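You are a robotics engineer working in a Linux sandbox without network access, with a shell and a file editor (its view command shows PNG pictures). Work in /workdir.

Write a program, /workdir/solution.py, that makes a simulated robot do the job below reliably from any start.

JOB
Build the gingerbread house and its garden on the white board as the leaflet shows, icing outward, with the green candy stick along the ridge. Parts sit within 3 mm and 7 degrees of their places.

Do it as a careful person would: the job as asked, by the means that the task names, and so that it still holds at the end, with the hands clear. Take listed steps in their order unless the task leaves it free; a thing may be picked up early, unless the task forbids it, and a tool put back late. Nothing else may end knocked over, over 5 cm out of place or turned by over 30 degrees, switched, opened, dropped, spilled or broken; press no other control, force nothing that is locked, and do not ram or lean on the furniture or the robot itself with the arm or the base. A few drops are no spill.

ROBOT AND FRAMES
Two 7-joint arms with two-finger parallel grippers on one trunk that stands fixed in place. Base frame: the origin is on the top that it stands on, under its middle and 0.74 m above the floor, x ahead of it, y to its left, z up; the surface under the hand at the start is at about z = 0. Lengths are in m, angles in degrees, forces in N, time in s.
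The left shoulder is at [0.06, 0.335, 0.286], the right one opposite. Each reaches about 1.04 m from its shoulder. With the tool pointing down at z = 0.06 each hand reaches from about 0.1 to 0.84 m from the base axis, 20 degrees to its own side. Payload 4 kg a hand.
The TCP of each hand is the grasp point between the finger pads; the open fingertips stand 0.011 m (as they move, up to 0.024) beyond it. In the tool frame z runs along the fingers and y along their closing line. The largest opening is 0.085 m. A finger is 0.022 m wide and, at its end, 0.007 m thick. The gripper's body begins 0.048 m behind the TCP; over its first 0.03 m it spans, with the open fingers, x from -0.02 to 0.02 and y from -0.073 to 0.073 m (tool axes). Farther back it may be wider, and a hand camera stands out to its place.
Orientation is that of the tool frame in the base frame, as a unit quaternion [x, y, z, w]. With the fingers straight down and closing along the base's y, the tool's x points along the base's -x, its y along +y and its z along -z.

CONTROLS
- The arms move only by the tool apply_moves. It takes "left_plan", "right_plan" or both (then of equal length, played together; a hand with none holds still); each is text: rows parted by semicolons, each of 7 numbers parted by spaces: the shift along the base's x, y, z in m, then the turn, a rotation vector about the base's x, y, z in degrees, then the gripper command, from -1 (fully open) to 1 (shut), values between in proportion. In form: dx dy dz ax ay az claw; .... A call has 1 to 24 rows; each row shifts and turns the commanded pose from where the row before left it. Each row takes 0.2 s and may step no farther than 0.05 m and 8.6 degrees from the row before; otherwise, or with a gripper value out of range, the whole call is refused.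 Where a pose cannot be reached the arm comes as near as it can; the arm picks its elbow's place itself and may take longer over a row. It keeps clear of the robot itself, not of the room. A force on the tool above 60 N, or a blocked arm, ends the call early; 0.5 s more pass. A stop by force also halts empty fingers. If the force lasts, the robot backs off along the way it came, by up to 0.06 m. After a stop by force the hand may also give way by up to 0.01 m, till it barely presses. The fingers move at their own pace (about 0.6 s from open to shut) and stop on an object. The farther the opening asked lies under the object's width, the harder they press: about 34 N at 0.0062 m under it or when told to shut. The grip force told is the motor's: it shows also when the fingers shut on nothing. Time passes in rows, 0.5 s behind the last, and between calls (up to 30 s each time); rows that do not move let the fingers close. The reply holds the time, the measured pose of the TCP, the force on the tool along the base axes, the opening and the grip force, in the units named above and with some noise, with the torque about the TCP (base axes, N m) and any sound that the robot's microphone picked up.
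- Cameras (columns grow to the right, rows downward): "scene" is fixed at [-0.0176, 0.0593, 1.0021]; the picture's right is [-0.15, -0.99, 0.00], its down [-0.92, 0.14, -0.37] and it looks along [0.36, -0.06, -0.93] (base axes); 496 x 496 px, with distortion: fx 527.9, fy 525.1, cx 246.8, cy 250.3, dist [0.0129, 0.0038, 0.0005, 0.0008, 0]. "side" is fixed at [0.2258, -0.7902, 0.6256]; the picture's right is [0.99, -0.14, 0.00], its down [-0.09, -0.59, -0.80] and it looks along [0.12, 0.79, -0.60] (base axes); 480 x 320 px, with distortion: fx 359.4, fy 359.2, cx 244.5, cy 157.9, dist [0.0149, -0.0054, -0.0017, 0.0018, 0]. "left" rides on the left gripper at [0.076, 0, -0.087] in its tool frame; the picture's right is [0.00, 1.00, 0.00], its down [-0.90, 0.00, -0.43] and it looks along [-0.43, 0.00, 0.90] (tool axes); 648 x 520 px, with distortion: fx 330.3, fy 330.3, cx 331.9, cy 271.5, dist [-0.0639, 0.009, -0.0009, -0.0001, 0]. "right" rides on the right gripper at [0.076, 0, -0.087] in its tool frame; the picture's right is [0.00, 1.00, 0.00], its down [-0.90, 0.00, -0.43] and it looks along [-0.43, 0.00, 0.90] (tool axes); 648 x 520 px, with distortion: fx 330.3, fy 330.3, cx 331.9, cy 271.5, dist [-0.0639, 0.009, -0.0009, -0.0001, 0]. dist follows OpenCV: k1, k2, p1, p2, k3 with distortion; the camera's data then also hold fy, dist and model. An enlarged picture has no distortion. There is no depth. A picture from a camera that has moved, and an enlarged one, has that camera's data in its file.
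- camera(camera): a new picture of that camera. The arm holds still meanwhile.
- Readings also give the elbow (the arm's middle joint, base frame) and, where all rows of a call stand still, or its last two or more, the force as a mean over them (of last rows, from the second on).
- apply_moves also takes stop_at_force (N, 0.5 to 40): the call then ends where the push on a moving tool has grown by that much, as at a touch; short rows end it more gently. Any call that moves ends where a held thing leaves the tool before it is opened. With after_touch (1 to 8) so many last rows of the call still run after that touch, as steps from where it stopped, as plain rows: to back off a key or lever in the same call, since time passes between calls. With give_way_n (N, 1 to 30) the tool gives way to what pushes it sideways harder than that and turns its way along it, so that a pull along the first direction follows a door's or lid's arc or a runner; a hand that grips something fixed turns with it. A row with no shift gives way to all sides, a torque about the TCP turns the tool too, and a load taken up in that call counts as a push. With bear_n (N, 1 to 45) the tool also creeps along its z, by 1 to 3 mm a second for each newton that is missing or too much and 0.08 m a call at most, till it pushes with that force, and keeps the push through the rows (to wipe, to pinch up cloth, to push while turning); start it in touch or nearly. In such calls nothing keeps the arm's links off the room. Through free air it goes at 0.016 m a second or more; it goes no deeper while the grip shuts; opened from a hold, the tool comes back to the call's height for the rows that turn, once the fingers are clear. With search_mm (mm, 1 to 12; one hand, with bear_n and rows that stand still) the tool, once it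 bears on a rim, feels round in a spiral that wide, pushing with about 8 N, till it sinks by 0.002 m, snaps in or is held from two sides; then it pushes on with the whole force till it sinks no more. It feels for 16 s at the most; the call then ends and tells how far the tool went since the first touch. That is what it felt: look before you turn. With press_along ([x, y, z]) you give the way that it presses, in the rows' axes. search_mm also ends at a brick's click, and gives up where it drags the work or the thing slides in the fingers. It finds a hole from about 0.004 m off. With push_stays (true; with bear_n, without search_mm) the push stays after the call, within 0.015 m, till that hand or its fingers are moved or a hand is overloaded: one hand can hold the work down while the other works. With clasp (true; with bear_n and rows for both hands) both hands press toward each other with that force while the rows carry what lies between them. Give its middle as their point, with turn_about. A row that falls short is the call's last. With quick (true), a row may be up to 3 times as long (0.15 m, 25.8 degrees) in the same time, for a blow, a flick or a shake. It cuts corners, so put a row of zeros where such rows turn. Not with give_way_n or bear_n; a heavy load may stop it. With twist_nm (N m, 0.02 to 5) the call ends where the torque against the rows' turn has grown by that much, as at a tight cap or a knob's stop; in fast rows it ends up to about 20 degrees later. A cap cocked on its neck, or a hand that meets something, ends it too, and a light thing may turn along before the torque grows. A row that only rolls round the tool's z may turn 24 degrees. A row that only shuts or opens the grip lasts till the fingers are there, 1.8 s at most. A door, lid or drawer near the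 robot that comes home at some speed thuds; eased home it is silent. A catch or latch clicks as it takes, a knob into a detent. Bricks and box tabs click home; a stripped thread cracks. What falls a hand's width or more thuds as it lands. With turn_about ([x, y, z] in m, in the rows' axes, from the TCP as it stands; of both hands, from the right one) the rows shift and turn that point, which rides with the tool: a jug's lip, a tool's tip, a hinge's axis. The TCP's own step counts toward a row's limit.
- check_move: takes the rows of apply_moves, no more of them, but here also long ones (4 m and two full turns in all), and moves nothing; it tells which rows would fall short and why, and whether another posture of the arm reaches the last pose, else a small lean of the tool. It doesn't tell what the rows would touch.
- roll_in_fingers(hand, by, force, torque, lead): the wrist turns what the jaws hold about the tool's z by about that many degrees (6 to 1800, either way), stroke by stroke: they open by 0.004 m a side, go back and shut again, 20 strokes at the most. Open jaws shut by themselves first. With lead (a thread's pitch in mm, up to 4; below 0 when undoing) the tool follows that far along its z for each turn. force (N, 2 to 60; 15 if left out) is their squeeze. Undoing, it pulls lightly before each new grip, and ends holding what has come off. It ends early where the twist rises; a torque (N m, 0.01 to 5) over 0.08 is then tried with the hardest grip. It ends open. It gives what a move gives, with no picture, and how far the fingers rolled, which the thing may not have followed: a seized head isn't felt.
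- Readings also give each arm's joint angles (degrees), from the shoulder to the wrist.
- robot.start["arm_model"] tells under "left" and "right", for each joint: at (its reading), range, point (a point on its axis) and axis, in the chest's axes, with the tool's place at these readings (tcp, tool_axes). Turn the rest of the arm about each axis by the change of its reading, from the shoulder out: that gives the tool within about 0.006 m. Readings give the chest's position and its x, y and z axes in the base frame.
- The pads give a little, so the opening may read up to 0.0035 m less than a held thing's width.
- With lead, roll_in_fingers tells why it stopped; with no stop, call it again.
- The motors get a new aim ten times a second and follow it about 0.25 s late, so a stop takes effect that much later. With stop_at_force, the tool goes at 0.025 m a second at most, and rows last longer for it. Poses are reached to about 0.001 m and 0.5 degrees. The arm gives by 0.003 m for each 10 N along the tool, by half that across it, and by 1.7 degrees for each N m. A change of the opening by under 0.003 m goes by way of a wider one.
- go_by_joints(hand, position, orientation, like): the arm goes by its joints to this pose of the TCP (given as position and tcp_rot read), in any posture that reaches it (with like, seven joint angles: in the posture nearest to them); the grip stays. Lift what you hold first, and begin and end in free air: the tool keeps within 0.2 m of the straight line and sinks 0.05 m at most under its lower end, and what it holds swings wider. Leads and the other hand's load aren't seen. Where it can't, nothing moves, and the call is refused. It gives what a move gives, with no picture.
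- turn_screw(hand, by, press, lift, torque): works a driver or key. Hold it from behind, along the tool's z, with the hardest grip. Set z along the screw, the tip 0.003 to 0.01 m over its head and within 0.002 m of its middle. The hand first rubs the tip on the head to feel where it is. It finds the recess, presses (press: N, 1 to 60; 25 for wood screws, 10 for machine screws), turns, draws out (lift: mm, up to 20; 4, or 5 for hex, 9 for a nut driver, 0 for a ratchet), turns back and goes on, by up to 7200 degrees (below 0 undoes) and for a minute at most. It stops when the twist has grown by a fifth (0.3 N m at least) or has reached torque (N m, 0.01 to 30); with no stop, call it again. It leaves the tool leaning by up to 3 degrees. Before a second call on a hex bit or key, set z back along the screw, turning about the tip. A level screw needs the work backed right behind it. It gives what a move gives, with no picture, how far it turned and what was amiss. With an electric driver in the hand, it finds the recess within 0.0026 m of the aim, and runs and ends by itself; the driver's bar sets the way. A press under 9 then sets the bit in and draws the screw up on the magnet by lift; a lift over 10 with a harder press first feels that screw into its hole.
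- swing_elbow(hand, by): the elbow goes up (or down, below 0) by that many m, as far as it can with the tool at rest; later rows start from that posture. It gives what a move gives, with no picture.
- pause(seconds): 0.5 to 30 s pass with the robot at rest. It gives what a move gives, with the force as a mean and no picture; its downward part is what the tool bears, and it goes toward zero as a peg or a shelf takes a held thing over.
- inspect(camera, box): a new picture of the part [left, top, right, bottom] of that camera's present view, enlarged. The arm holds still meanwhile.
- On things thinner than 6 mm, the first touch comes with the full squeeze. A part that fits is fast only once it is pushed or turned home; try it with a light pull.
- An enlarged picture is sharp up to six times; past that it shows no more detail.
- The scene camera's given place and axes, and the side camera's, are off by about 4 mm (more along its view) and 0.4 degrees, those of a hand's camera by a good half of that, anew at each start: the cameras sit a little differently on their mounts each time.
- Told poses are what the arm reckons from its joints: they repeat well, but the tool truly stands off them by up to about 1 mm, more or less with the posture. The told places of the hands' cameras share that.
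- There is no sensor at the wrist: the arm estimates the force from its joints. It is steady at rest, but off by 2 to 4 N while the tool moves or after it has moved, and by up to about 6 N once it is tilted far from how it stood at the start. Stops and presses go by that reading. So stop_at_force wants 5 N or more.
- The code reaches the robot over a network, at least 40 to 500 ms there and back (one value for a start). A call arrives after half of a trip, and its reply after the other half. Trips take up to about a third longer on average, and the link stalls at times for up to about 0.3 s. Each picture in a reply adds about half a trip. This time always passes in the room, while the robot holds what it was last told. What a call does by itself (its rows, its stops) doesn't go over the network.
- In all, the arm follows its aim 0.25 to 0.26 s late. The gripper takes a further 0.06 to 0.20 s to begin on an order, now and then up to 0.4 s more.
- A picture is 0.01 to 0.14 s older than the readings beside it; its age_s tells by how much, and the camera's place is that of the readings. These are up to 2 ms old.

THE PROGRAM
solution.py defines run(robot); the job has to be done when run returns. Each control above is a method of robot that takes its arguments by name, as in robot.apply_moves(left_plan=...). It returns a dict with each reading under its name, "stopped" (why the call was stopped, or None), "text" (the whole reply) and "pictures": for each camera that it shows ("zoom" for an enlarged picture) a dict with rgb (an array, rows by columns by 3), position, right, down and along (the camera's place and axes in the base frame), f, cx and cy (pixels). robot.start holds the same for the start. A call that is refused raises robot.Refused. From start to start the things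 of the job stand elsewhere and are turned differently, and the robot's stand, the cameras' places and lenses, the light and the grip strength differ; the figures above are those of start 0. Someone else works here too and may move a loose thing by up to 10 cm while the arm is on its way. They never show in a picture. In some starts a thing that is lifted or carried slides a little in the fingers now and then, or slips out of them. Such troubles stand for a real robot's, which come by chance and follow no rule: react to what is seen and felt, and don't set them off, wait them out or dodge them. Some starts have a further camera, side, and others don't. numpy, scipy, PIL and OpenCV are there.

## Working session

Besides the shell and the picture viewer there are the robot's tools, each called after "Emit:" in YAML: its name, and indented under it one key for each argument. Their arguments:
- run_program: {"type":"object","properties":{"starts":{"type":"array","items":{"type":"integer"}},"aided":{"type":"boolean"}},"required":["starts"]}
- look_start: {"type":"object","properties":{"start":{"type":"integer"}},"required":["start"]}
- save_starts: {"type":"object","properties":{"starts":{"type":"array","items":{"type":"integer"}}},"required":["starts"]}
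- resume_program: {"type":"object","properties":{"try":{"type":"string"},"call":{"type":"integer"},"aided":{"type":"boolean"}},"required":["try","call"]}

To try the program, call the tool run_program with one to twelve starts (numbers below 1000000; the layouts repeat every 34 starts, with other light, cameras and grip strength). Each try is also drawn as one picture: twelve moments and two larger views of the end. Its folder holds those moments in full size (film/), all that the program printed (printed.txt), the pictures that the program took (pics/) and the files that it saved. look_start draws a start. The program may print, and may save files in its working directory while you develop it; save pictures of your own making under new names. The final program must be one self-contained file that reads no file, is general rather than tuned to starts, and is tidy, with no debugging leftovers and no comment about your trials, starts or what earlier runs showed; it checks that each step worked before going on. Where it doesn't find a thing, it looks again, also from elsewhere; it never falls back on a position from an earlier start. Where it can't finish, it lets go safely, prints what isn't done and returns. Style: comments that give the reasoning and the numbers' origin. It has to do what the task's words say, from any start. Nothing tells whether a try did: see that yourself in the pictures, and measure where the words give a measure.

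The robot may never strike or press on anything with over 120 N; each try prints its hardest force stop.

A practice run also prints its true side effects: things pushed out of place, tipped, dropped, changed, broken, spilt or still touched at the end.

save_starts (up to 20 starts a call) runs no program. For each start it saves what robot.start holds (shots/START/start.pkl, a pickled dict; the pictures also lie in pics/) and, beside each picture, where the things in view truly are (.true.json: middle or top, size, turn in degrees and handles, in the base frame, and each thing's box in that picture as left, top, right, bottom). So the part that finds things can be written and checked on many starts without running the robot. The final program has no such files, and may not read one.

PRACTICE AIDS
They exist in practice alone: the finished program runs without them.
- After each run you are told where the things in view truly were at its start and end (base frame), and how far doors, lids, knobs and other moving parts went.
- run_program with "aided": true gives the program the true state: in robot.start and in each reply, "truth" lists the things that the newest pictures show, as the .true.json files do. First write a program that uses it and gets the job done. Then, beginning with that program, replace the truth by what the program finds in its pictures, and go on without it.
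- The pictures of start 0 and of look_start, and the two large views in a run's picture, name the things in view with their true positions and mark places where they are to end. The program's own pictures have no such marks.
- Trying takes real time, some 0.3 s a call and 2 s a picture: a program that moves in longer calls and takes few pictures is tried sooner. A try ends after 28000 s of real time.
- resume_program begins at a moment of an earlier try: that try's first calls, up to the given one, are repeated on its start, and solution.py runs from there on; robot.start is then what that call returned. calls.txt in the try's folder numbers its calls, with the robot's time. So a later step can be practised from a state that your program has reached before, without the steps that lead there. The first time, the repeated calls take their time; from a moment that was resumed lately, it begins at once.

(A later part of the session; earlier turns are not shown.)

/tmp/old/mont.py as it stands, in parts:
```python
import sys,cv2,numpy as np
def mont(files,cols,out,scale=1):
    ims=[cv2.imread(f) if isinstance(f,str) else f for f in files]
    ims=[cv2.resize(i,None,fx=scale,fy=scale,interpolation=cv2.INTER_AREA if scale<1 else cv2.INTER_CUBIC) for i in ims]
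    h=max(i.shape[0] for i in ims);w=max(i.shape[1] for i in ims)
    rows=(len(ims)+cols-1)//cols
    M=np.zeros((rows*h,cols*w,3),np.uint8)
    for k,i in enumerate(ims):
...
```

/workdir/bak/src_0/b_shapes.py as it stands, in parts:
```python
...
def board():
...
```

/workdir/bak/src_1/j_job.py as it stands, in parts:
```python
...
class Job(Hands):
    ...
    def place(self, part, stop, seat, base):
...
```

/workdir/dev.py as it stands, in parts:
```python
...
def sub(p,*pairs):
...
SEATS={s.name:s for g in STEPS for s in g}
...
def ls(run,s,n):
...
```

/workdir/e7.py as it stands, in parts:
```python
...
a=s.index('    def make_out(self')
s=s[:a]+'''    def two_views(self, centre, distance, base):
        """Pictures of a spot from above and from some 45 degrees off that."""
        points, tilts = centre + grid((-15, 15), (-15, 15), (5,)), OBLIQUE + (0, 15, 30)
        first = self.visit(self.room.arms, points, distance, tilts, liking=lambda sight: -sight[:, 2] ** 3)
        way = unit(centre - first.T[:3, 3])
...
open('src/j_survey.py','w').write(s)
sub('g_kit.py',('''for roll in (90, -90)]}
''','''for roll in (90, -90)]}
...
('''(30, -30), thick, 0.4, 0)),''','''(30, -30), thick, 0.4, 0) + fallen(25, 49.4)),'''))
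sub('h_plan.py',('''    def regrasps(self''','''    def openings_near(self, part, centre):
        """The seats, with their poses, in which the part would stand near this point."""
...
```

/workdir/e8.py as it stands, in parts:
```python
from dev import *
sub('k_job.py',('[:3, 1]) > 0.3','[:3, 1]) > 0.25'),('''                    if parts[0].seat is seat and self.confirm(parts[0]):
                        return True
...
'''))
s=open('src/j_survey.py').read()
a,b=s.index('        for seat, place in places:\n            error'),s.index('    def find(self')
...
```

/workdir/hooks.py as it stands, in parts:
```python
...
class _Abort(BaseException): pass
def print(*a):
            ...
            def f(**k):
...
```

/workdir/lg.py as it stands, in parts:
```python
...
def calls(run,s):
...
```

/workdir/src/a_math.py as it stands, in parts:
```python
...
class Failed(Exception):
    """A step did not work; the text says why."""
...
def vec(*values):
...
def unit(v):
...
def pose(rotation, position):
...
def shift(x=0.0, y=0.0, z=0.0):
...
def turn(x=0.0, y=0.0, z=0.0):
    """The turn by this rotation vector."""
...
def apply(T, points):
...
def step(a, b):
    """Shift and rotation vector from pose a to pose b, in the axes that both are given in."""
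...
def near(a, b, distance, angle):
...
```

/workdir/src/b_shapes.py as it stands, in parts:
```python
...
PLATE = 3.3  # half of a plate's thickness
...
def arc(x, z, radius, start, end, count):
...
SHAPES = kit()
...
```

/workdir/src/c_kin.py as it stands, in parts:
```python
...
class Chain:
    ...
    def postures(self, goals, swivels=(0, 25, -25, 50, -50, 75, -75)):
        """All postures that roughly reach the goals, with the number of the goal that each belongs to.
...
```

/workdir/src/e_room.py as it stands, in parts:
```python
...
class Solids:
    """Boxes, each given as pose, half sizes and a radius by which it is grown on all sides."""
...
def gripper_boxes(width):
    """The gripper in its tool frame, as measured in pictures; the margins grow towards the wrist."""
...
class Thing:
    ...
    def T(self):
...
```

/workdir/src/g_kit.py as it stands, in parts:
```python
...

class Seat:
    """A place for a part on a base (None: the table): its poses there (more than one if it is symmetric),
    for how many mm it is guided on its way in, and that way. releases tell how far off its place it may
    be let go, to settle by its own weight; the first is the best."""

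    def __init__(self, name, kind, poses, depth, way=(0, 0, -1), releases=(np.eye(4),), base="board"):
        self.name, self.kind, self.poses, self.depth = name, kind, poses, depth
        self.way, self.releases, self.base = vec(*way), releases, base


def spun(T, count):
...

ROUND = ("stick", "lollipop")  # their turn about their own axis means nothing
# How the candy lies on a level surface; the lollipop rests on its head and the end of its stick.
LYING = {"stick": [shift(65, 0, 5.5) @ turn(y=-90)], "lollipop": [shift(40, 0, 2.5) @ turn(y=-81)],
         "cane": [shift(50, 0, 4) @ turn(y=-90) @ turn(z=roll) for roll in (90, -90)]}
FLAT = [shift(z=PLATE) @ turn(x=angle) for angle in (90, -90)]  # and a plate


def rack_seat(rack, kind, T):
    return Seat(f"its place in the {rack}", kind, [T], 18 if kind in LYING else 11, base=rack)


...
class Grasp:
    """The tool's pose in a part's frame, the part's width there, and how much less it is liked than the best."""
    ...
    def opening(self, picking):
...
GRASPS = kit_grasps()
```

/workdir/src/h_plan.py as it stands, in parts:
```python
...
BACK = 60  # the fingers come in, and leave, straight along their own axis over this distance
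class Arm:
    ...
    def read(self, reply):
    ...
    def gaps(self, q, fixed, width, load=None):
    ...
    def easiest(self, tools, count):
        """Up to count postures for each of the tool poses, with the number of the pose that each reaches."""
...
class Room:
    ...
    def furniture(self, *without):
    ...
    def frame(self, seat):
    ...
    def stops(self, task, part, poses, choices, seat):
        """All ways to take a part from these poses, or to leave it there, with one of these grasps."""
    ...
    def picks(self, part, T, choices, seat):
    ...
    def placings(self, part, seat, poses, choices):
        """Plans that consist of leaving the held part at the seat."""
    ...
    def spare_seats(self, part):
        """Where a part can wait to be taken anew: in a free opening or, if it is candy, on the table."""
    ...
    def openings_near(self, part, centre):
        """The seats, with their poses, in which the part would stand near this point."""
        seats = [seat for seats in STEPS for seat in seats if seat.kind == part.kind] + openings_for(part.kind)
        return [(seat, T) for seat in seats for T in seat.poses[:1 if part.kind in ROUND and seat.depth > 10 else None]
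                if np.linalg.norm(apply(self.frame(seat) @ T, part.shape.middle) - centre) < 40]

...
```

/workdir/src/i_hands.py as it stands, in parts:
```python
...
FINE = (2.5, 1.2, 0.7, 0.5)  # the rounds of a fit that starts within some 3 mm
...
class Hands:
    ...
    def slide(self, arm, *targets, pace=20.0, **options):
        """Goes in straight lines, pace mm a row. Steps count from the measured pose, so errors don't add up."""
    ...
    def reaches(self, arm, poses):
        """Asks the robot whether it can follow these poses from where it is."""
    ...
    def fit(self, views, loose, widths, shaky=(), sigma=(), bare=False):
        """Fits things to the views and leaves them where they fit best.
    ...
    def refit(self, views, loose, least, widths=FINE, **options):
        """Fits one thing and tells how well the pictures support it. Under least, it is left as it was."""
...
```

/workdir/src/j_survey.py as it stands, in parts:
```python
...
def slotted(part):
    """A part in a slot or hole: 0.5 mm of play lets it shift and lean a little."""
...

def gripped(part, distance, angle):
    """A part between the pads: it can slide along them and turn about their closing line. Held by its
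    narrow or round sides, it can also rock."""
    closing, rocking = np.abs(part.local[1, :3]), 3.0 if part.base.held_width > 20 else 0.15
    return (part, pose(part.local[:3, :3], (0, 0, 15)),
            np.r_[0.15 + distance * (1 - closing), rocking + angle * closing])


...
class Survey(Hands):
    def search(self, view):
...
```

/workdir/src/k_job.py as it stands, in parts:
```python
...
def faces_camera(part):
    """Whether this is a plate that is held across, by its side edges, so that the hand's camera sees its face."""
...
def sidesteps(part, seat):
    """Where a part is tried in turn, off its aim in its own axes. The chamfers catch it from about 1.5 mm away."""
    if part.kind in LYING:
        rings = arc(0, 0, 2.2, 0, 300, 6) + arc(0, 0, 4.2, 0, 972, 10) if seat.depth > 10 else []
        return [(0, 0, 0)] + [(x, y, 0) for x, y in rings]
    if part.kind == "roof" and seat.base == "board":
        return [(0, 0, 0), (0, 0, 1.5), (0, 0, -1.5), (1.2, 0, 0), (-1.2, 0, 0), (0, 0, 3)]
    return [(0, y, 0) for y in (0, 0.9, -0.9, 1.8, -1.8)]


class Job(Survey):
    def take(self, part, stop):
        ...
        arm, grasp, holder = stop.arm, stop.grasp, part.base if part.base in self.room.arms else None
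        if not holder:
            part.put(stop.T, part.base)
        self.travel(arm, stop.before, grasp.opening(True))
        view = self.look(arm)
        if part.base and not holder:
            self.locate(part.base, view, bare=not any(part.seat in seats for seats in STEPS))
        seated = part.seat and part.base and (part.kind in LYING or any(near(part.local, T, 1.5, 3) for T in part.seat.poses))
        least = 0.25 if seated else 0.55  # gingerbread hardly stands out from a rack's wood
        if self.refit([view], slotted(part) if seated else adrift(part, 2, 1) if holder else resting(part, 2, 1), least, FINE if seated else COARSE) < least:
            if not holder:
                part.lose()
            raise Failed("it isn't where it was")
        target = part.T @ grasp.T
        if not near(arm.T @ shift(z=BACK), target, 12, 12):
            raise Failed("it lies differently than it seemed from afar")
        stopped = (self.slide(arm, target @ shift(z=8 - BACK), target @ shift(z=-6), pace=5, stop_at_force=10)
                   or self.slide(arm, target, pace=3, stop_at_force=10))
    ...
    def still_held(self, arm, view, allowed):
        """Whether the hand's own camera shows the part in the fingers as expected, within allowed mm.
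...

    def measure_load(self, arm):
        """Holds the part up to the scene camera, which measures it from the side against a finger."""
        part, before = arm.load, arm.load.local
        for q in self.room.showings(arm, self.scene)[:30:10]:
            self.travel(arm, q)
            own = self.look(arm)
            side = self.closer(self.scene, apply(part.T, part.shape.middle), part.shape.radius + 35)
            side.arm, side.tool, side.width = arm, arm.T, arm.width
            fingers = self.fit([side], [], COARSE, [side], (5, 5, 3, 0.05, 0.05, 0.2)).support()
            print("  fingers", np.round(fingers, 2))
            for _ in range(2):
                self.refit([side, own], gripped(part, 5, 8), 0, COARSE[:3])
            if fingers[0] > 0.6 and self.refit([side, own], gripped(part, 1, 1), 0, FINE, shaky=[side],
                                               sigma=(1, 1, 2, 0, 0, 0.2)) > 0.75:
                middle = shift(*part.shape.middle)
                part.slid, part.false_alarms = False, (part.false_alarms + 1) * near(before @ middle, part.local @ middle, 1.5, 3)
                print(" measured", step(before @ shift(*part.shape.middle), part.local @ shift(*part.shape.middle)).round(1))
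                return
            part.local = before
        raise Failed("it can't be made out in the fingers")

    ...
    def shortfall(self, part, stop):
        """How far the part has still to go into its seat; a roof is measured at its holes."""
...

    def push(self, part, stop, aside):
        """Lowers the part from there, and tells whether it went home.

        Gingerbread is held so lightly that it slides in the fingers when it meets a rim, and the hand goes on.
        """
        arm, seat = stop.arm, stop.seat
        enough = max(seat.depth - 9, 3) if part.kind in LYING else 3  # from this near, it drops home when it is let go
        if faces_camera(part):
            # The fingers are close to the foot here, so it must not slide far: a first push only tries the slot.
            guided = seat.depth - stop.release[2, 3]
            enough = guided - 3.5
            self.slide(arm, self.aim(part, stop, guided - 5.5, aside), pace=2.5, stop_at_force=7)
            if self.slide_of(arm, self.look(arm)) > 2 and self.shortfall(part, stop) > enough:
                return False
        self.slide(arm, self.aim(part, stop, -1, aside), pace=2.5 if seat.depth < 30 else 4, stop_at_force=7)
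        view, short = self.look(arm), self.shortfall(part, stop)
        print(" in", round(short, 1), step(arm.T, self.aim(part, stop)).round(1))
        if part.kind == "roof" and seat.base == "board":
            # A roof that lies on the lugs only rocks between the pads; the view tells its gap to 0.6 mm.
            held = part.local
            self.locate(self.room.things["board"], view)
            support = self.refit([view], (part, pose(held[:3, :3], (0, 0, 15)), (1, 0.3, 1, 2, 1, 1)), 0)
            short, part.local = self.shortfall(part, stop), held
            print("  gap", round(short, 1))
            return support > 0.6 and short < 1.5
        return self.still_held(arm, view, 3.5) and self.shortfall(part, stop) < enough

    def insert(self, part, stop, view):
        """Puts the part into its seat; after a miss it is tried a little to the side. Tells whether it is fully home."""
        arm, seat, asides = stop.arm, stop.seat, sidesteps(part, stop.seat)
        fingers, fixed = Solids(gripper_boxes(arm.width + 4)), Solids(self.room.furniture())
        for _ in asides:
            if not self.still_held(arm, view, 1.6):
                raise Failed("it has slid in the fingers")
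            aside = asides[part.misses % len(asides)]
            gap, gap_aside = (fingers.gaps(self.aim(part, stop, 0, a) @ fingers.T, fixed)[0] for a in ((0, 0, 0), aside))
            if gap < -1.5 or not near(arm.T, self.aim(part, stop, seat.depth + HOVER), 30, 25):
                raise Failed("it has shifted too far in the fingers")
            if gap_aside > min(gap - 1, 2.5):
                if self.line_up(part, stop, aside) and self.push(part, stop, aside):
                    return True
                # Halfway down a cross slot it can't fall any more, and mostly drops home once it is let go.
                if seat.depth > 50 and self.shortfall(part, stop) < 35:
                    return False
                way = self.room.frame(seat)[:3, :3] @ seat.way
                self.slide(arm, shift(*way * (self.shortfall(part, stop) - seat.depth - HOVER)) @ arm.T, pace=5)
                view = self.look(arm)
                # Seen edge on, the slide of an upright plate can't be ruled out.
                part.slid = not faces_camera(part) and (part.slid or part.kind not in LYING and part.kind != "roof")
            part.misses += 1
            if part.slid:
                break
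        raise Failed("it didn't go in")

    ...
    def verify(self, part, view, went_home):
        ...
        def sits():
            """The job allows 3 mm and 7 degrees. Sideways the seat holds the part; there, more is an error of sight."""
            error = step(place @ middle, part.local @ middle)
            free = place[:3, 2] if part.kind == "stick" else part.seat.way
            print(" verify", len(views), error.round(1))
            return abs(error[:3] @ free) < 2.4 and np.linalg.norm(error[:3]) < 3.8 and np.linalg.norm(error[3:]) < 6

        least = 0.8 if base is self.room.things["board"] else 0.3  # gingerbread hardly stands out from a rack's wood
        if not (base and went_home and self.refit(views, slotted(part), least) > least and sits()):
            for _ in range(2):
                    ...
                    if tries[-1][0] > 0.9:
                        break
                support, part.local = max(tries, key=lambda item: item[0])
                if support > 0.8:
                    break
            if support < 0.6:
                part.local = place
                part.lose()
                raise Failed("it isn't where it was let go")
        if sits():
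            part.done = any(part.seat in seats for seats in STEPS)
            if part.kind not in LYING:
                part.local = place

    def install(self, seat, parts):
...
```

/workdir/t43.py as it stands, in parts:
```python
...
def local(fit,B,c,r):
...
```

```bash
cd /workdir; cat > t84.py <<'E'
import re,sys
from lg import calls
for s in map(int,sys.argv[1:]):
    L=open(f'runs/037_start{s}/out.txt').read().splitlines(); c=calls(37,s)
    for k,l in enumerate(L):
        if ' plan ' in l and 'cane' in l.split('[')[0]:
            arm='left' if "'left', " in l else 'right'
            g=next((x for x in L[k+1:] if ' grip ' in x or ' plan ' in x),None)
            if not g or ' plan ' in g: continue
            n=int(g.split()[0]); out=[]
            for m in range(n,n+16):
                if m not in c: break
                t=c[m][2]; w=re.search(arm+r'_gripper_width: ([\d.]+)',t); f=re.search(arm+r'_grasp_force: ([\d.]+)',t)
                if w: out.append('%s%.1f/%.0f'%(c[m][0][0],1000*float(w[1]),float(f[1])))
            print(s,n,' '.join(out))
E
python t84.py 104 107 110 113 116 119 122 123 128 130 132 135
```

```text
104 316 a30.0/19 a30.0/20 a30.0/20 a30.0/19 a30.0/19 a30.0/19 a30.0/19 a30.0/19 a30.0/20 a36.7/0 a36.7/0
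104 342 a30.0/20 a30.0/19 a30.0/19 a30.0/19 a30.0/19 a30.0/19 a30.0/19 a30.0/19 a30.0/19 a30.0/20 a36.7/0 a36.7/0
107 330 a30.0/18 a30.0/19 a29.5/17 a29.5/18 a29.5/18 a29.5/18 a29.5/18 a36.7/0 a36.7/0 a36.7/0 a36.7/0
107 353 a30.0/18 a30.0/18 a30.0/18 a30.0/19 a30.0/18 a30.0/18 a30.0/19 a30.0/19 a30.0/18 a30.0/18 a30.0/18 a30.0/18
110 342 a29.9/28 a29.9/28 a28.8/24 a28.8/19 a28.8/19 a28.8/19 a28.8/19 a28.8/19 a28.8/20 a28.3/19 a28.3/18
110 379 a29.9/26 a29.9/25 a29.9/25 a29.9/25 a29.9/25 a29.9/25 a29.9/25 a36.8/0 a36.8/0 a36.8/0 a36.8/0
110 402 a29.9/25 a29.9/25 a29.9/25 a29.9/26 a29.9/25 a29.9/25 a29.9/25 a29.9/25 a29.9/25 a36.8/0 a36.8/0
113 387 a30.0/15 a30.0/16 a29.6/13 a29.6/12 a29.6/12 a29.6/12 a29.6/12 a29.6/12 a29.6/13 a29.2/12 a36.8/0 a36.8/0
113 414 a30.0/16 a30.0/16 a30.0/16 a30.0/16 a30.0/17 a30.0/16 a30.0/16 a30.0/16 a30.0/16 a30.0/16 a30.0/16 a30.0/16
116 341 a30.0/17 a30.0/16 a30.0/16 a30.0/16 a30.0/16 a30.0/16 a30.0/16 a30.0/16 a36.0/0 a36.0/0 a36.0/0
116 365 a30.0/16 a30.0/16 a30.0/16 a30.0/16 a30.0/16 a30.0/16 a30.0/16 a30.0/15 a30.0/16 a36.0/0 a36.0/0
119 334 a30.0/16 a30.0/16 a30.0/16 a30.0/16 a30.0/17 a30.0/17 a30.0/17 a30.0/16 a30.0/17 a30.0/17 a36.0/0 a36.0/0
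119 361 a30.0/17 a30.0/17 a30.0/17 a30.0/16 a30.0/16 a30.0/17 a30.0/17 a30.0/17 a30.0/16 a36.0/0 a36.0/0
122 431 a29.9/17 a29.9/13 a29.9/13 a29.9/13 a29.9/13 a29.9/12 a29.9/13 a29.9/13 a36.0/0 a36.0/0 a36.0/0
122 452 a29.9/16 a29.9/17 a28.9/11 a28.9/11 a28.9/11 a28.9/10 a28.9/12 a28.9/11 a28.9/10 a28.9/11 a36.0/0 a36.0/0
123 356 a30.0/18 a30.0/17 a30.0/17 a30.0/17 a30.0/17 a30.0/17 a30.0/17 a30.0/17 a30.0/17 a30.0/17 a36.8/0 a36.8/0
123 381 a30.0/18 a29.6/17 a29.6/17 a29.6/16 a29.6/17 a29.6/17 a29.6/17 a29.6/17 a36.8/0 a36.8/0 a36.8/0
128 349 a30.0/20 a30.0/20 a30.0/20 a30.0/20 a30.0/20 a30.0/20 a30.0/20 a30.0/20 a36.6/0 a36.6/0 a36.6/0
128 373 a30.0/21 a30.0/21 a30.0/21 a30.0/21 a30.0/21 a30.0/21 a30.0/21 a30.0/21 a30.0/21 a36.6/0 a36.6/0
130 344 a30.0/22 a30.0/23 a30.0/23 a30.0/22 a30.0/22 a30.0/23 a30.0/23 a30.0/22 a30.0/23 a30.0/23 a36.8/0 a36.8/0
130 370 a30.0/23 a30.0/23 a29.2/20 a28.8/23 a28.8/22 a28.8/22 a28.8/22 a28.8/23 a28.8/22 a28.8/22 a28.8/22 a36.8/0 a36.8/0
130 401 a30.4/23 a30.4/23 a30.4/23 a30.4/23 a30.4/23 a30.4/23 a30.4/24 a30.4/23 a30.4/24 a30.4/24 a30.4/23 a30.4/24
132 351 a30.0/20 a30.0/19 a30.0/20 a30.0/20 a30.0/21 a30.0/19 a30.0/20 a30.0/19 a36.9/0 a36.9/0 a36.9/0
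132 371 a30.0/17 a30.0/16 a30.0/17 a30.0/17 a30.0/16 a30.0/17 a29.7/17 a36.9/0 a36.9/0 a36.9/0 a36.9/0
135 315 a30.1/11 a30.1/11 a30.1/11 a30.1/11 a30.1/11 a30.1/11 a30.1/10 a30.1/11 a30.1/10 a36.0/0 a36.3/0
135 339 a30.1/11 a30.1/11 a30.1/11 a30.1/11 a30.1/10 a30.1/11 a30.1/11 a30.1/10 a30.1/11 a30.1/11 a36.0/0 a36.0/0
```

```bash
cd /workdir; export OMP_NUM_THREADS=1; awk '$1>=336 && $1<=372' runs/037_start107/out.txt | cut -c1-170; awk '$1>=395 && $1<=424' runs/037_start113/out.txt | cut -c1-170; cat ov.py
```

```text
 337   690 f130   line [0 0 0] [-0.1 -0.1  0.6]
 339   692 f130  in 0.4 [ 0.   0.3 -0.3  0.   0.1  0.1]
 339   692 f131  held 0.85 90 0.4 9.3 False
 342   697 f132   refit board 1.0 703 [ 0.1  0.   0.1  0.1 -0.1  0. ]
 342   697 f133   refit cane 0.9 99 [-0.1 -0.1 -0.   1.2 -2.6 -9.5]
 342   697 f133  verify 1 [-1.8  1.  -0.5  1.2 -2.6 -9.5]
 346   706 f134   refit board 1.0 640 [ 1.5 -0.8 -0.2 -0.2 -0.  -0.2]
 346   706 f135   refit cane 0.91 270 [-0.1 -5.1  1.1 -3.  -3.1 -8.8]
 346   706 f135  verify 2 [-2.  -1.2  0.4 -3.  -3.1 -8.8]
 346   706 f135 plan left cane 1.2 [('leave', 'left', 'left cane')] 30.4 [ 0.   -0.17 -0.98] [11.  3. 54.]
 350   713 f136   refit board 1.0 584 [ 0.7 -0.7  0.3 -0.1  0.1 -0. ]
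 350   713 f137   refit cane 0.81 198 [ 0.1 -0.1  0.  -0.   0.1 -0.7]
 352   719 f137  at [-0.2 -0.2  0.3  0.3 -0.3 -0.1]
 353   721 f137  grip 30.4 24.4 30.0 18.5
 357   727 f138   refit board 1.0 551 [ 0.2  0.2 -0.2 -0.   0.  -0. ]
 357   727 f139   refit board 1.0 551 [-0.1  0.   0.  -0.  -0.   0. ]
 357   727 f140  held 0.91 201 0.7 8.0 False
 360   733 f140   line [0 0 0] [ 0.3 -0.3 -0.5]
 362   734 f140  in 15.1 [  0.1  -0.1 -15.1  -0.   -0.1  -0.2]
 362   734 f141  held 0.8 200 0.6 8.2 False
 364   737 f142  held 0.92 200 0.7 8.2 False
 369   745 f142   line [2.2 0.  0. ] [0.6 0.3 0.4]
 371   746 f142  in 15.0 [  0.8  -2.1 -15.   -0.1  -0.1   0.2]
 371   746 f143  held 0.83 204 0.6 7.7 False
 397   654 f137   line [0 0 0] [-0.9 -0.  -0.1]
 399   656 f137  in 0.7 [-0.1  0.1 -0.7  0.1  0.1 -0.3]
 399   656 f138  held 0.87 148 0.9 4.5 False
 402   660 f139   refit board 1.0 612 [ 0.5 -0.2  0.   0.  -0.1 -0. ]
 402   660 f140   refit cane 0.87 198 [ 0.1 -0.1 -0.  -1.1 -2.9 -9.4]
 402   660 f140  verify 1 [-1.7  2.6 -0.6 -1.1 -2.9 -9.4]
 406   668 f141   refit board 1.0 169 [ 1.  -0.9 -0.3 -0.   0.  -0. ]
 406   668 f142   refit cane 0.91 277 [  2.5  -4.1   1.6  -3.3  -5.5 -11.5]
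 406   668 f142  verify 2 [ -0.8   0.7   0.2  -3.3  -5.5 -11.5]
 406   668 f142 plan left cane 2.2 [('leave', 'left', 'left cane')] 30.4 [ 0.   -0.17 -0.98] [11.  3. 54.]
 411   677 f143   refit board 0.99 594 [ 0.3 -0.5  0.3 -0.  -0.1  0. ]
 411   677 f144   refit cane 0.85 201 [-0.3  0.  -0.  -0.4  0.4  1.4]
 413   682 f144  at [-0.7  0.   0.1  0.2 -0.4  0.1]
 414   683 f144  grip 30.4 24.4 30.0 15.7
 418   688 f145   refit board 1.0 577 [ 0.1  0.2 -0.4  0.1  0.1 -0. ]
 418   688 f146   refit board 1.0 576 [-0.1  0.   0.1 -0.1 -0.   0. ]
 418   688 f147  held 0.95 204 0.8 6.8 False
 421   692 f147   line [0 0 0] [ 0.3 -0.1  0.2]
 423   694 f147  in 14.3 [  0.3   0.4 -14.3  -0.1   0.2   0.4]
 423   694 f148  held 0.86 206 0.8 7.5 False
"""ov.py cols run:start:fit[:view] ... : model outline (as before the fit) over the picture, zoomed on the fitted thing"""
from dev import *
ims=[]; cols=int(sys.argv[1]); size=1400//cols
for a in sys.argv[2:]:
    p=list(map(int,a.split(':')))+[0]; H,views,loose,w,rest=lf(*p[:3]); view=views[p[3]]; part=loose[0][0]
    for t in H.room.parts+list(H.room.things.values()): t.scale=np.ones(3)
    fit=H.fit([view],[(t,t.local,(1e-3,)*6) for t in [part]+[H.room.things['board']]*(part.kind!='board')],(0.5,),bare=True); e=fit.edges[0]
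    px=view.project(apply(part.T,part.shape.corners)); c=(px.max(0)+px.min(0))/2; R=np.ptp(px,axis=0).max()/2*1.25+25; k=size/(2*R)
    M=np.array([[k,0,-(c[0]-R)*k],[0,k,-(c[1]-R)*k]]); im=cv2.warpAffine(view.rgb[:,:,::-1].astype(np.uint8),M,(size,size),flags=cv2.INTER_CUBIC)
    for q,b in zip(e.pixels,e.body): cv2.circle(im,tuple(np.round((M[:,:2]@q+M[:,2])*16).astype(int)),18,(0,255,0) if b==0 else (255,255,0),-1,cv2.LINE_AA,4)
    cv2.putText(im,a,(5,20),0,0.6,(255,255,0),2); ims.append(im)
ims+=[ims[0]*0]*(-len(ims)%cols)
cv2.imwrite('m.png',np.vstack([np.hstack(ims[k:k+cols]) for k in range(0,len(ims),cols)]))
```

```bash
cd /workdir; export OMP_NUM_THREADS=1; awk '$1>=486' runs/037_start113/out.txt | cut -c1-170; ls runs/037_start113/state; cat > t85.py <<'E'
from dev import *
H=ls(37,113,490); room=H.room
arm=next(a for a in room.arms if a.load); part=arm.load; part.shape=SHAPES['cane']
print(arm.name, inv(part.local).round(2), arm.held_width)
seat=SEATS['left cane']; held=Grasp(inv(part.local),arm.held_width,0)
print('direct',len(room.placings(part,seat,seat.poses,[held])))
ends=room.placings(part,seat,seat.poses,GRASPS['cane']); print('ends',len(ends), {(s[0].arm.name,round(s[0].grasp.cost,2),tuple(s[0].grasp.T[:3,2].round(2))) for _,s in ends})
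needed=list({stops[0].grasp: None for _, stops in ends})
for sp in room.spare_seats(part):
    print(sp.name,len(sp.poses),sp.poses[0][:3,3], [ (len(room.picks(part, room.frame(sp)@T, needed, sp)), len(room.placings(part,sp,[T],[held]))) for T in sp.poses])
E
python t85.py
```

```text
 486   758 f163  held 0.87 192 0.4 11.2 True
 486   758 f163 !! left cane: it has slid in the fingers
 490   764 f164   fingers [  0.94 173.55]
 490   764 f165   refit cane 0.96 252 [-16.2  -0.1  -2.2   0.  -15.3   0.6]
 490   764 f166   refit cane 0.97 247 [ 0.  -0.   0.  -0.  -0.   0.1]
 490   764 f167   refit cane 0.97 251 [ 0.   0.1  0.1 -0.1  0.  -0.3]
 490   764 f167  measured [ -5.6  -0.1  -2.7  -0.1 -15.2   0.4]
 490   764 f167 !! left cane: no arm can take it to its place
 494   779 f167 over board 0.94 0.94 [1. 1.]
 494   779 f167 over large rack 1.0 1.0 [4. 0.]
 494   779 f167 over small rack 0.99 0.99 [3. 0.]
 494   779 f167 over leaflet 1.0 0.69 [54.  1.]
 494   779 f167 !! left cane: no arm can take it to its place
 497   798 f168  held 0.85 167 1.4 5.0 False
 502   803 f168   line [0 0 0] [ 0.1  0.2 -0. ]
 504   804 f168  in -1.1 [-0.2 -0.7  1.1  0.  -0.2  0.1]
 504   804 f169  held 0.83 169 1.4 5.0 False
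 514   829 f170   refit cane 0.06 440 [ 1.3  1.7  5.9 -2.1  2.9  3.7]
 514   829 f171   refit cane 0.05 455 [-1.6 -0.2 -1.4  0.1  0.1  2.1]
 514   829 f172   refit cane 0.07 473 [ 1.   0.7 -0.6  0.6 -2.4 -1.8]
 521   850 f173   refit cane 0.04 700 [-0.4  0.6  6.7 -1.6  0.8  1.3]
 521   850 f174   refit cane 0.05 713 [-1.4 -0.2 -1.2  0.2  0.9  1.8]
 521   850 f175   refit cane 0.08 714 [-3.2 -1.8  9.1  8.1 -4.7  1.4]
 521   850 f175 putting the cane down: it isn't where it was let go
 523   856 f175 not done: left cane, right cane, lollipop
 523   856 f175 real 1388 cpu 101
032.pkl
056.pkl
078.pkl
097.pkl
119.pkl
175.pkl
204.pkl
239.pkl
262.pkl
296.pkl
323.pkl
352.pkl
379.pkl
490.pkl
left [[-0.01  1.   -0.   11.1 ]
 [ 1.    0.01  0.09  3.33]
 [ 0.09 -0.   -1.   77.03]
 [ 0.    0.    0.    1.  ]] 30.0
direct 0
ends 25 {('right', 1.8, (np.float64(0.0), np.float64(-0.87), np.float64(-0.5))), ('right', 1.2, (np.float64(0.0), np.float64(-0.71), np.float64(-0.71))), ('right', 1.8, (np.float64(0.0), np.float64(-0.71), np.float64(-0.71))), ('left', 0.4, (np.float64(0.0), np.float64(-0.09), np.float64(-1.0))), ('left', 0.5, (np.float64(0.0), np.float64(-0.17), np.float64(-0.98)))}
a hole of the board 5 [-55. -58. -15.] [(0, 0), (25, 0), (15, 0), (0, 0), (0, 0)]
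a hole of the board 5 [  5. -58. -15.] [(0, 0), (39, 0), (15, 0), (0, 0), (0, 0)]
a hole of the small rack 8 [ 45. -50. -18.] [(22, 0), (3, 0), (18, 0), (0, 0), (0, 0), (2, 0), (15, 0), (20, 0)]
the table 16 [360. 360.   4.] [(0, 0), (0, 0), (0, 0), (6, 0), (0, 0), (12, 0), (0, 0), (18, 0), (0, 0), (9, 0), (0, 0), (9, 0), (0, 0), (9, 0), (0, 0), (0, 0)]
the table 16 [200.   0.   4.] [(0, 0), (0, 0), (0, 0), (0, 0), (0, 0), (0, 0), (0, 0), (0, 0), (0, 0), (6, 0), (0, 0), (12, 0), (0, 0), (2, 0), (0, 0), (0, 0)]
```

```bash
cd /workdir; export OMP_NUM_THREADS=1; cat > t85.py <<'E'
from dev import *
H=ls(37,113,490); room=H.room
arm=next(a for a in room.arms if a.load); part=arm.load; part.shape=SHAPES['cane']
held=Grasp(inv(part.local),arm.held_width,0)
print(repr(part.local), np.linalg.det(part.local), room.unknown)
sp=room.spare_seats(part)[2]
fixed=Solids(room.furniture(part))
for T in sp.poses:
    tool=room.frame(sp)@T@held.T
    s=Solids(gripper_boxes(30)); s2=Solids(gripper_boxes(36))
    q,i=arm.easiest(tool[None],3)
    print(s.gaps(tool@s.T,fixed),s2.gaps(tool@s2.T,fixed),len(q),len(arm.chain.postures(tool[None])[0]))
E
python t85.py; cat src/c_kin.py
```

```text
array([[ -0.01,   1.  ,   0.09,  -9.81],
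       [  1.  ,   0.01,  -0.  , -10.99],
       [ -0.  ,   0.09,  -1.  ,  76.49],
       [  0.  ,   0.  ,   0.  ,   1.  ]]) 1.0000000000000007 []
[30.] [30.] 0 0
[20.91] [21.04] 0 0
[9.69] [10.1] 0 0
[23.51] [23.52] 0 0
[30.] [30.] 0 0
[30.] [30.] 0 0
[25.91] [23.47] 0 0
[30.] [30.] 0 0
# ---------------------------------------------------------------- the arms' kinematics

class Chain:
    """One arm, from robot.start["arm_model"]. Every method works on a whole batch."""

    def __init__(self, model, chest):
        self.limits = np.array(model["range"], float)
        points = apply(chest, 1000 * np.array(model["point"]))
        axes = unit(np.array(model["axis"]) @ chest[:3, :3].T)
        tool = chest @ pose(Rotation.from_matrix(np.array(model["tool_axes"]).T).as_matrix(),
                            1000 * np.array(model["tcp"]))
        # Turn each joint back to zero, where the arm points straight up.
        for j, angle in enumerate(model["at"]):
            back = shift(*points[j]) @ turn(*(-angle * axes[j])) @ shift(*-points[j])
            points[j + 1:], axes[j + 1:] = apply(back, points[j + 1:]), axes[j + 1:] @ back[:3, :3].T
            tool = back @ tool
        self.points, self.axes, self.tool = points, axes, tool
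        self.signs = np.sign(axes[:, 1] + axes[:, 2])
        self.shoulder = points[1]
        self.upper, self.fore = points[3, 2] - points[1, 2], points[5, 2] - points[3, 2]
        self.hand = tool[2, 3] - points[5, 2]

    def forward(self, q):
        """Tool poses, and each joint's point and axis, for the postures q."""
        q = np.radians(np.atleast_2d(q))
        R, t = np.tile(np.eye(3), (len(q), 1, 1)), np.zeros((len(q), 3))
        points, axes = np.empty((len(q), 7, 3)), np.empty((len(q), 7, 3))
        for j in range(7):
            points[:, j], axes[:, j] = R @ self.points[j] + t, R @ self.axes[j]
            R = R @ turns_about(self.axes[j], q[:, j])
            t = points[:, j] - R @ self.points[j]
        T = np.tile(np.eye(4), (len(q), 1, 1))
        T[:, :3, :3], T[:, :3, 3] = R @ self.tool[:3, :3], R @ self.tool[:3, 3] + t
        return T, points, axes

    def refine(self, q, goals, rounds=4):
        """The postures nearest to q that reach the goals, and whether they do."""
        q = np.array(q, float)
        for k in range(rounds + 1):
            T, points, axes = self.forward(q)
            spin = np.cross(T[:, :3, :3], goals[:, :3, :3], axis=1).sum(2) / 2
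            error = np.c_[(goals[:, :3, 3] - T[:, :3, 3]) / self.hand, spin]
            if k < rounds:
                J = np.concatenate([np.cross(axes, T[:, None, :3, 3] - points) / self.hand, axes], 2)
                gain = np.linalg.solve(J.transpose(0, 2, 1) @ J + 1e-3 * np.eye(6), error[..., None])
                q += np.degrees(J @ gain)[..., 0]
        return q, np.abs(error).max(1) < 0.005

    def slack(self, q):
        """Degrees left to the nearest joint limit."""
        return np.minimum(q - self.limits[:, 0], self.limits[:, 1] - q).min(-1)

    def postures(self, goals, swivels=(0, 25, -25, 50, -50, 75, -75)):
        """All postures that roughly reach the goals, with the number of the goal that each belongs to.

        The closed form for a ball-jointed shoulder and wrist gives them for each swivel of the elbow
        (0 is straight up); refine then takes care of the real arm's small offsets.
        """
        index = np.repeat(np.arange(len(goals)), len(swivels))
        swivel = np.radians(np.tile(swivels, len(goals)))[:, None]
        line = goals[index, :3, 3] - self.hand * goals[index, :3, 2] - self.shoulder
        reach, along = np.linalg.norm(line, axis=1, keepdims=True), unit(line)
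        up = unit(vec(0, 0, 1) - along * along[:, 2:])
        out = up * np.cos(swivel) + np.cross(along, up) * np.sin(swivel)
        cos = np.clip((self.upper ** 2 + reach ** 2 - self.fore ** 2) / (2 * self.upper * reach), -1, 1)
        upper = along * cos + out * np.sqrt(1 - cos ** 2)
        hinge = np.cross(out, along)
        bend = np.arccos(np.clip((unit(line - self.upper * upper) * upper).sum(1), -1, 1))
        shoulder = np.stack([np.cross(hinge, upper), hinge, upper], 2)
        forearm = shoulder @ turns_about(vec(0, 1, 0), bend)
        wrist = forearm.transpose(0, 2, 1) @ goals[index, :3, :3] @ self.tool[:3, :3].T

        def zyz(R, side):
            return np.c_[np.arctan2(side * R[:, 1, 2], side * R[:, 0, 2]),
                         side * np.arccos(np.clip(R[:, 2, 2], -1, 1)),
                         np.arctan2(side * R[:, 2, 1], -side * R[:, 2, 0])]

        sides = list(itertools.product((1, -1), repeat=2))
        q = np.degrees(np.vstack([np.c_[zyz(shoulder, a), bend, zyz(wrist, b)] for a, b in sides])) * self.signs
        index = np.tile(index, len(sides))
        keep = (self.slack(q) > 2) & np.tile(cos[:, 0] < 0.995, len(sides))
        return q[keep], index[keep]
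```

```bash
cd /workdir; export OMP_NUM_THREADS=1; python - <<'E'
from dev import *
sub('j_survey.py',('''def gripped(part, distance, angle):
    """A part between the pads: it can slide along them and turn about their closing line. Held by its
    narrow or round sides, it can also rock."""
    closing, rocking = np.abs(part.local[1, :3]), 3.0 if part.base.held_width > 20 else 0.15
''','''def rooted(part):
    """The pose of candy in a hole, with its foot at the bottom of that; the pictures only show its top well."""
    foot = part.seat.poses[0][:3, 3]
    lean = np.cross(part.local[:3, 2], unit(apply(part.local, vec(0, 0, 65)) - foot))
    return pose((turn(*np.degrees(lean)) @ part.local)[:3, :3], foot)


def gripped(part, distance, angle):
    """A part between the pads: it can slide along them and turn about their closing line. Held by its
    narrow or round sides, it can also rock."""
    closing, rocking = np.abs(part.local[1, :3]), max(3, angle) if part.base.held_width > 20 else 0.15
'''))
sub('g_kit.py',('''        self.way, self.releases, self.base = vec(*way), releases, base
''','''        self.way, self.releases, self.base = vec(*way), releases, base
        self.hole = kind in LYING and depth > 10
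'''),('''ROUND = ("stick", "lollipop")  # their turn about their own axis means nothing
# How the candy lies on a level surface; the lollipop rests on its head and the end of its stick.
LYING = {"stick": [shift(65, 0, 5.5) @ turn(y=-90)], "lollipop": [shift(40, 0, 2.5) @ turn(y=-81)],
         "cane": [shift(50, 0, 4) @ turn(y=-90) @ turn(z=roll) for roll in (90, -90)]}
FLAT = [shift(z=PLATE) @ turn(x=angle) for angle in (90, -90)]  # and a plate


def rack_seat''','''
def rack_seat'''),('''class Seat:
''','''ROUND = ("stick", "lollipop")  # their turn about their own axis means nothing
# How the candy lies on a level surface; the lollipop rests on its head and the end of its stick.
LYING = {"stick": [shift(65, 0, 5.5) @ turn(y=-90)], "lollipop": [shift(40, 0, 2.5) @ turn(y=-81)],
         "cane": [shift(50, 0, 4) @ turn(y=-90) @ turn(z=roll) for roll in (90, -90)]}
FLAT = [shift(z=PLATE) @ turn(x=angle) for angle in (90, -90)]  # and a plate


class Seat:
'''))
sub('h_plan.py',("seat.poses[:1 if part.kind in ROUND and seat.depth > 10 else None]","seat.poses[:1 if part.kind in ROUND and seat.hole else None]"))
sub('k_job.py',('''    if part.kind in LYING:
        rings = arc(0, 0, 2.2, 0, 300, 6) + arc(0, 0, 4.2, 0, 972, 10) if seat.depth > 10 else []
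        return [(0, 0, 0)] + [(x, y, 0) for x, y in rings]
''','''    if seat.hole:
        # Candy is measured anew after the first miss and then after every fourth, and each time tried straight first.
        triples = [arc(0, 0, radius, start, start + 240, 3) for radius, start in ((2.2, 0), (2.2, 60), (4, 30), (4, 90))]
        return [(0, 0, 0)] + [(x, y, 0) for triple in triples for x, y in [(0, 0)] + triple]
    if part.kind in LYING:
        return [(0, 0, 0)]
'''),
('''        least = 0.25 if seated else 0.55  # gingerbread hardly stands out from a rack's wood
''','''        if seated and part.seat.hole:
            part.local = rooted(part)
        least = 0.25 if seated else 0.55  # gingerbread hardly stands out from a rack's wood
'''),
('''    def measure_load(self, arm):
''','''    def rocked(self, part, view):
        """The pose in the tool at which the hand's camera finds candy that may have rocked between the pads.

        That tells the turn of a cane's hook to 1.5 degrees, and the end of a lollipop's stick once it is near the board.
        """
        held = part.local
        self.fit([view], [(part, pose(held[:3, :3], (0, 0, 17)), (1, 1, 1, 4, 4, 8))], (4,) + FINE)
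        support = self.refit([view], gripped(part, 1, 2.5), 0, FINE[1:])
        found, part.local = part.local, held
        print("  rocked", round(support, 2), step(np.eye(4), inv(held) @ found).round(1))
        return found if support > 0.7 else held

    def measure_load(self, arm):
'''),
('''                part.slid, part.false_alarms = False, (part.false_alarms + 1) * near(before @ middle, part.local @ middle, 1.5, 3)
''','''                part.slid, part.false_alarms = False, (part.false_alarms + 1) * near(before @ middle, part.local @ middle, 1.5, 3)
                arm.held_width = arm.width
'''),
('''    def push(self, part, stop, aside):
''','''    def point_hook(self, part, stop, view):
        """Turns a cane in its hole until the hook points the right way, or as far as there is room for the hand."""
        arm, foot = stop.arm, shift(*part.T[:3, 3])
        error = step(arm.T @ self.rocked(part, view), self.room.frame(stop.seat) @ stop.place)[5]
        fingers, fixed = Solids(gripper_boxes(stop.grasp.opening(False))), Solids(self.room.furniture())
        for angle in np.sign(error) * np.arange(abs(error), 2.5, -2):
            target = foot @ turn(z=angle) @ inv(foot) @ arm.T
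            leaving = np.array([target @ shift(z=-d) for d in (0, 15, 30, BACK)])
            if fingers.gaps(leaving[:, None] @ fingers.T, fixed).min() > 1 and self.reaches(arm, [arm.T, target, leaving[-1]]):
                print("  hook", round(error, 1), round(angle, 1))
                self.slide(arm, target, pace=1, stop_at_force=7)
                return

    def push(self, part, stop, aside):
'''),
('''        return self.still_held(arm, view, 3.5) and self.shortfall(part, stop) < enough
''','''        home = self.still_held(arm, view, 3.5) and self.shortfall(part, stop) < enough
        if seat.hole and part.kind == "cane" and home:
            self.point_hook(part, stop, view)
        if seat.hole and part.kind == "lollipop" and not home:
            part.local = self.rocked(part, view)
        return home
'''),
('''            if not self.still_held(arm, view, 1.6):
                raise Failed("it has slid in the fingers")
''','''            # A cane that has turned between the pads lets them close: by 0.3 mm at 8 degrees.
            part.slid = part.kind in LYING and arm.width < arm.held_width - 0.25
            if part.slid or not self.still_held(arm, view, 1.6):
                raise Failed("it has slid in the fingers")
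            held = part.local
'''),
('''                part.slid = not faces_camera(part) and (part.slid or part.kind not in LYING and part.kind != "roof")
''','''                part.slid = not faces_camera(part) and (part.slid or part.kind not in LYING and part.kind != "roof")
                part.slid |= seat.hole and part.misses % 4 == 0 and near(held, part.local, 1.5, 90)
'''),
('''            """The job allows 3 mm and 7 degrees. Sideways the seat holds the part; there, more is an error of sight."""
            error = step(place @ middle, part.local @ middle)
            free = place[:3, 2] if part.kind == "stick" else part.seat.way
            print(" verify", len(views), error.round(1))
''','''            """The job allows 3 mm and 7 degrees. Sideways the seat holds the part; there, more is an error of sight.
            Candy leans as far as its hole lets it, some 3 degrees, whatever is done."""
            error = step(place @ middle, part.local @ middle)
            free = place[:3, 2] if part.kind == "stick" else part.seat.way
            print(" verify", len(views), error.round(1))
            if part.seat.hole:
                return near(place, part.local, 2.4, 12) and abs(error[5]) < 5
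'''),
('''                raise Failed("it isn't where it was let go")
        if sits():
''','''                raise Failed("it isn't where it was let go")
            if part.seat.hole and near(place, part.local, 8, 90) and abs(step(place, part.local)[2]) < 3:
                part.local = rooted(part)
                self.refit(views, slotted(part), 0)
        if sits():
'''))
E
cat t72.py; cat t61.py
```

```text
from dev import *
from t6 import desc
allg=GRASPS['lollipop']
for s in map(int,sys.argv[1:]):
    room=true_room(s); board=room.things['board']; line=f'{s}:'
    used=set()
    for g in STEPS:
        for seat in g:
            if seat.kind=='lollipop': continue
            p=next(p for p in room.parts if p.kind==seat.kind and not p.done); p.local=seat.poses[0]; p.base=board; p.seat=seat; p.done=True
    ps=[p for p in room.parts if p.kind=='lollipop']
    if not ps: print(s,'none'); continue
    line+=' %s tilt %.0f'%(ps[0].T[:3,3].round(),np.degrees(np.arccos(ps[0].T[2,2])))
    for G in (allg,[g for g in allg if g.width>20]):
        GRASPS['lollipop']=G; t=time.time()
        try:
            c,part,stops=room.choose(ps,SEATS['lollipop']); line+=f' | {c:.1f} w{stops[0].grasp.width} '+','.join(desc(x) for x in stops[1::2])
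        except Failed: line+=' | !!'
        line+=' %.0fs'%(time.time()-t)
    print(line,flush=True)
from dev import *
from t6 import desc,virtual
def gap(room,part,stop):
    fixed=Solids(room.furniture(part,room.things['board'])[1:]); g=stop.grasp
    outs=np.array([shift(*d)@stop.T@g.T for d in np.linspace(0,room.way_out(stop.seat),10)])
    S=Solids(gripper_boxes(g.width)); a=S.gaps(outs[:,None]@S.T,fixed).min()
    backs=np.array([stop.T@g.T@shift(z=-d) for d in np.linspace(0,60,10)])
    S=Solids(gripper_boxes(g.opening(False))); return min(a,S.gaps(backs[:,None]@S.T,fixed).min())
for s in map(int,sys.argv[1:]):
    room=true_room(s); board=room.things['board']; line=f'{s}:'; t=time.time()
    for step_ in STEPS:
        for seat,ps in room.order(step_):
            ps=[p for p in ps if not p.done]
            if not ps: line+=' none'; continue
            try:
                c,part,stops=room.choose(ps,seat); g=gap(room,part,stops[-1])
                extra=''
                if seat.name=='door': extra='B' if stops[-1].grasp.cost>2 else ''
                if c>5.5 or len(stops)>2 or g<5 and seat.kind in ('cane','fence','lollipop','wall') or extra: line+=f' [{seat.name[:9]} {c:.1f} '+','.join(desc(x) for x in stops[1::2])+f' g{g:.0f}{extra}]'
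                virtual(room,part,seat,stops)
            except Failed as e:
                line+=f' !!{seat.name}'; ps[0].local=seat.poses[0]; ps[0].base=board; ps[0].seat=seat; ps[0].done=True
    print(line,'%.0fs'%(time.time()-t),flush=True)
```

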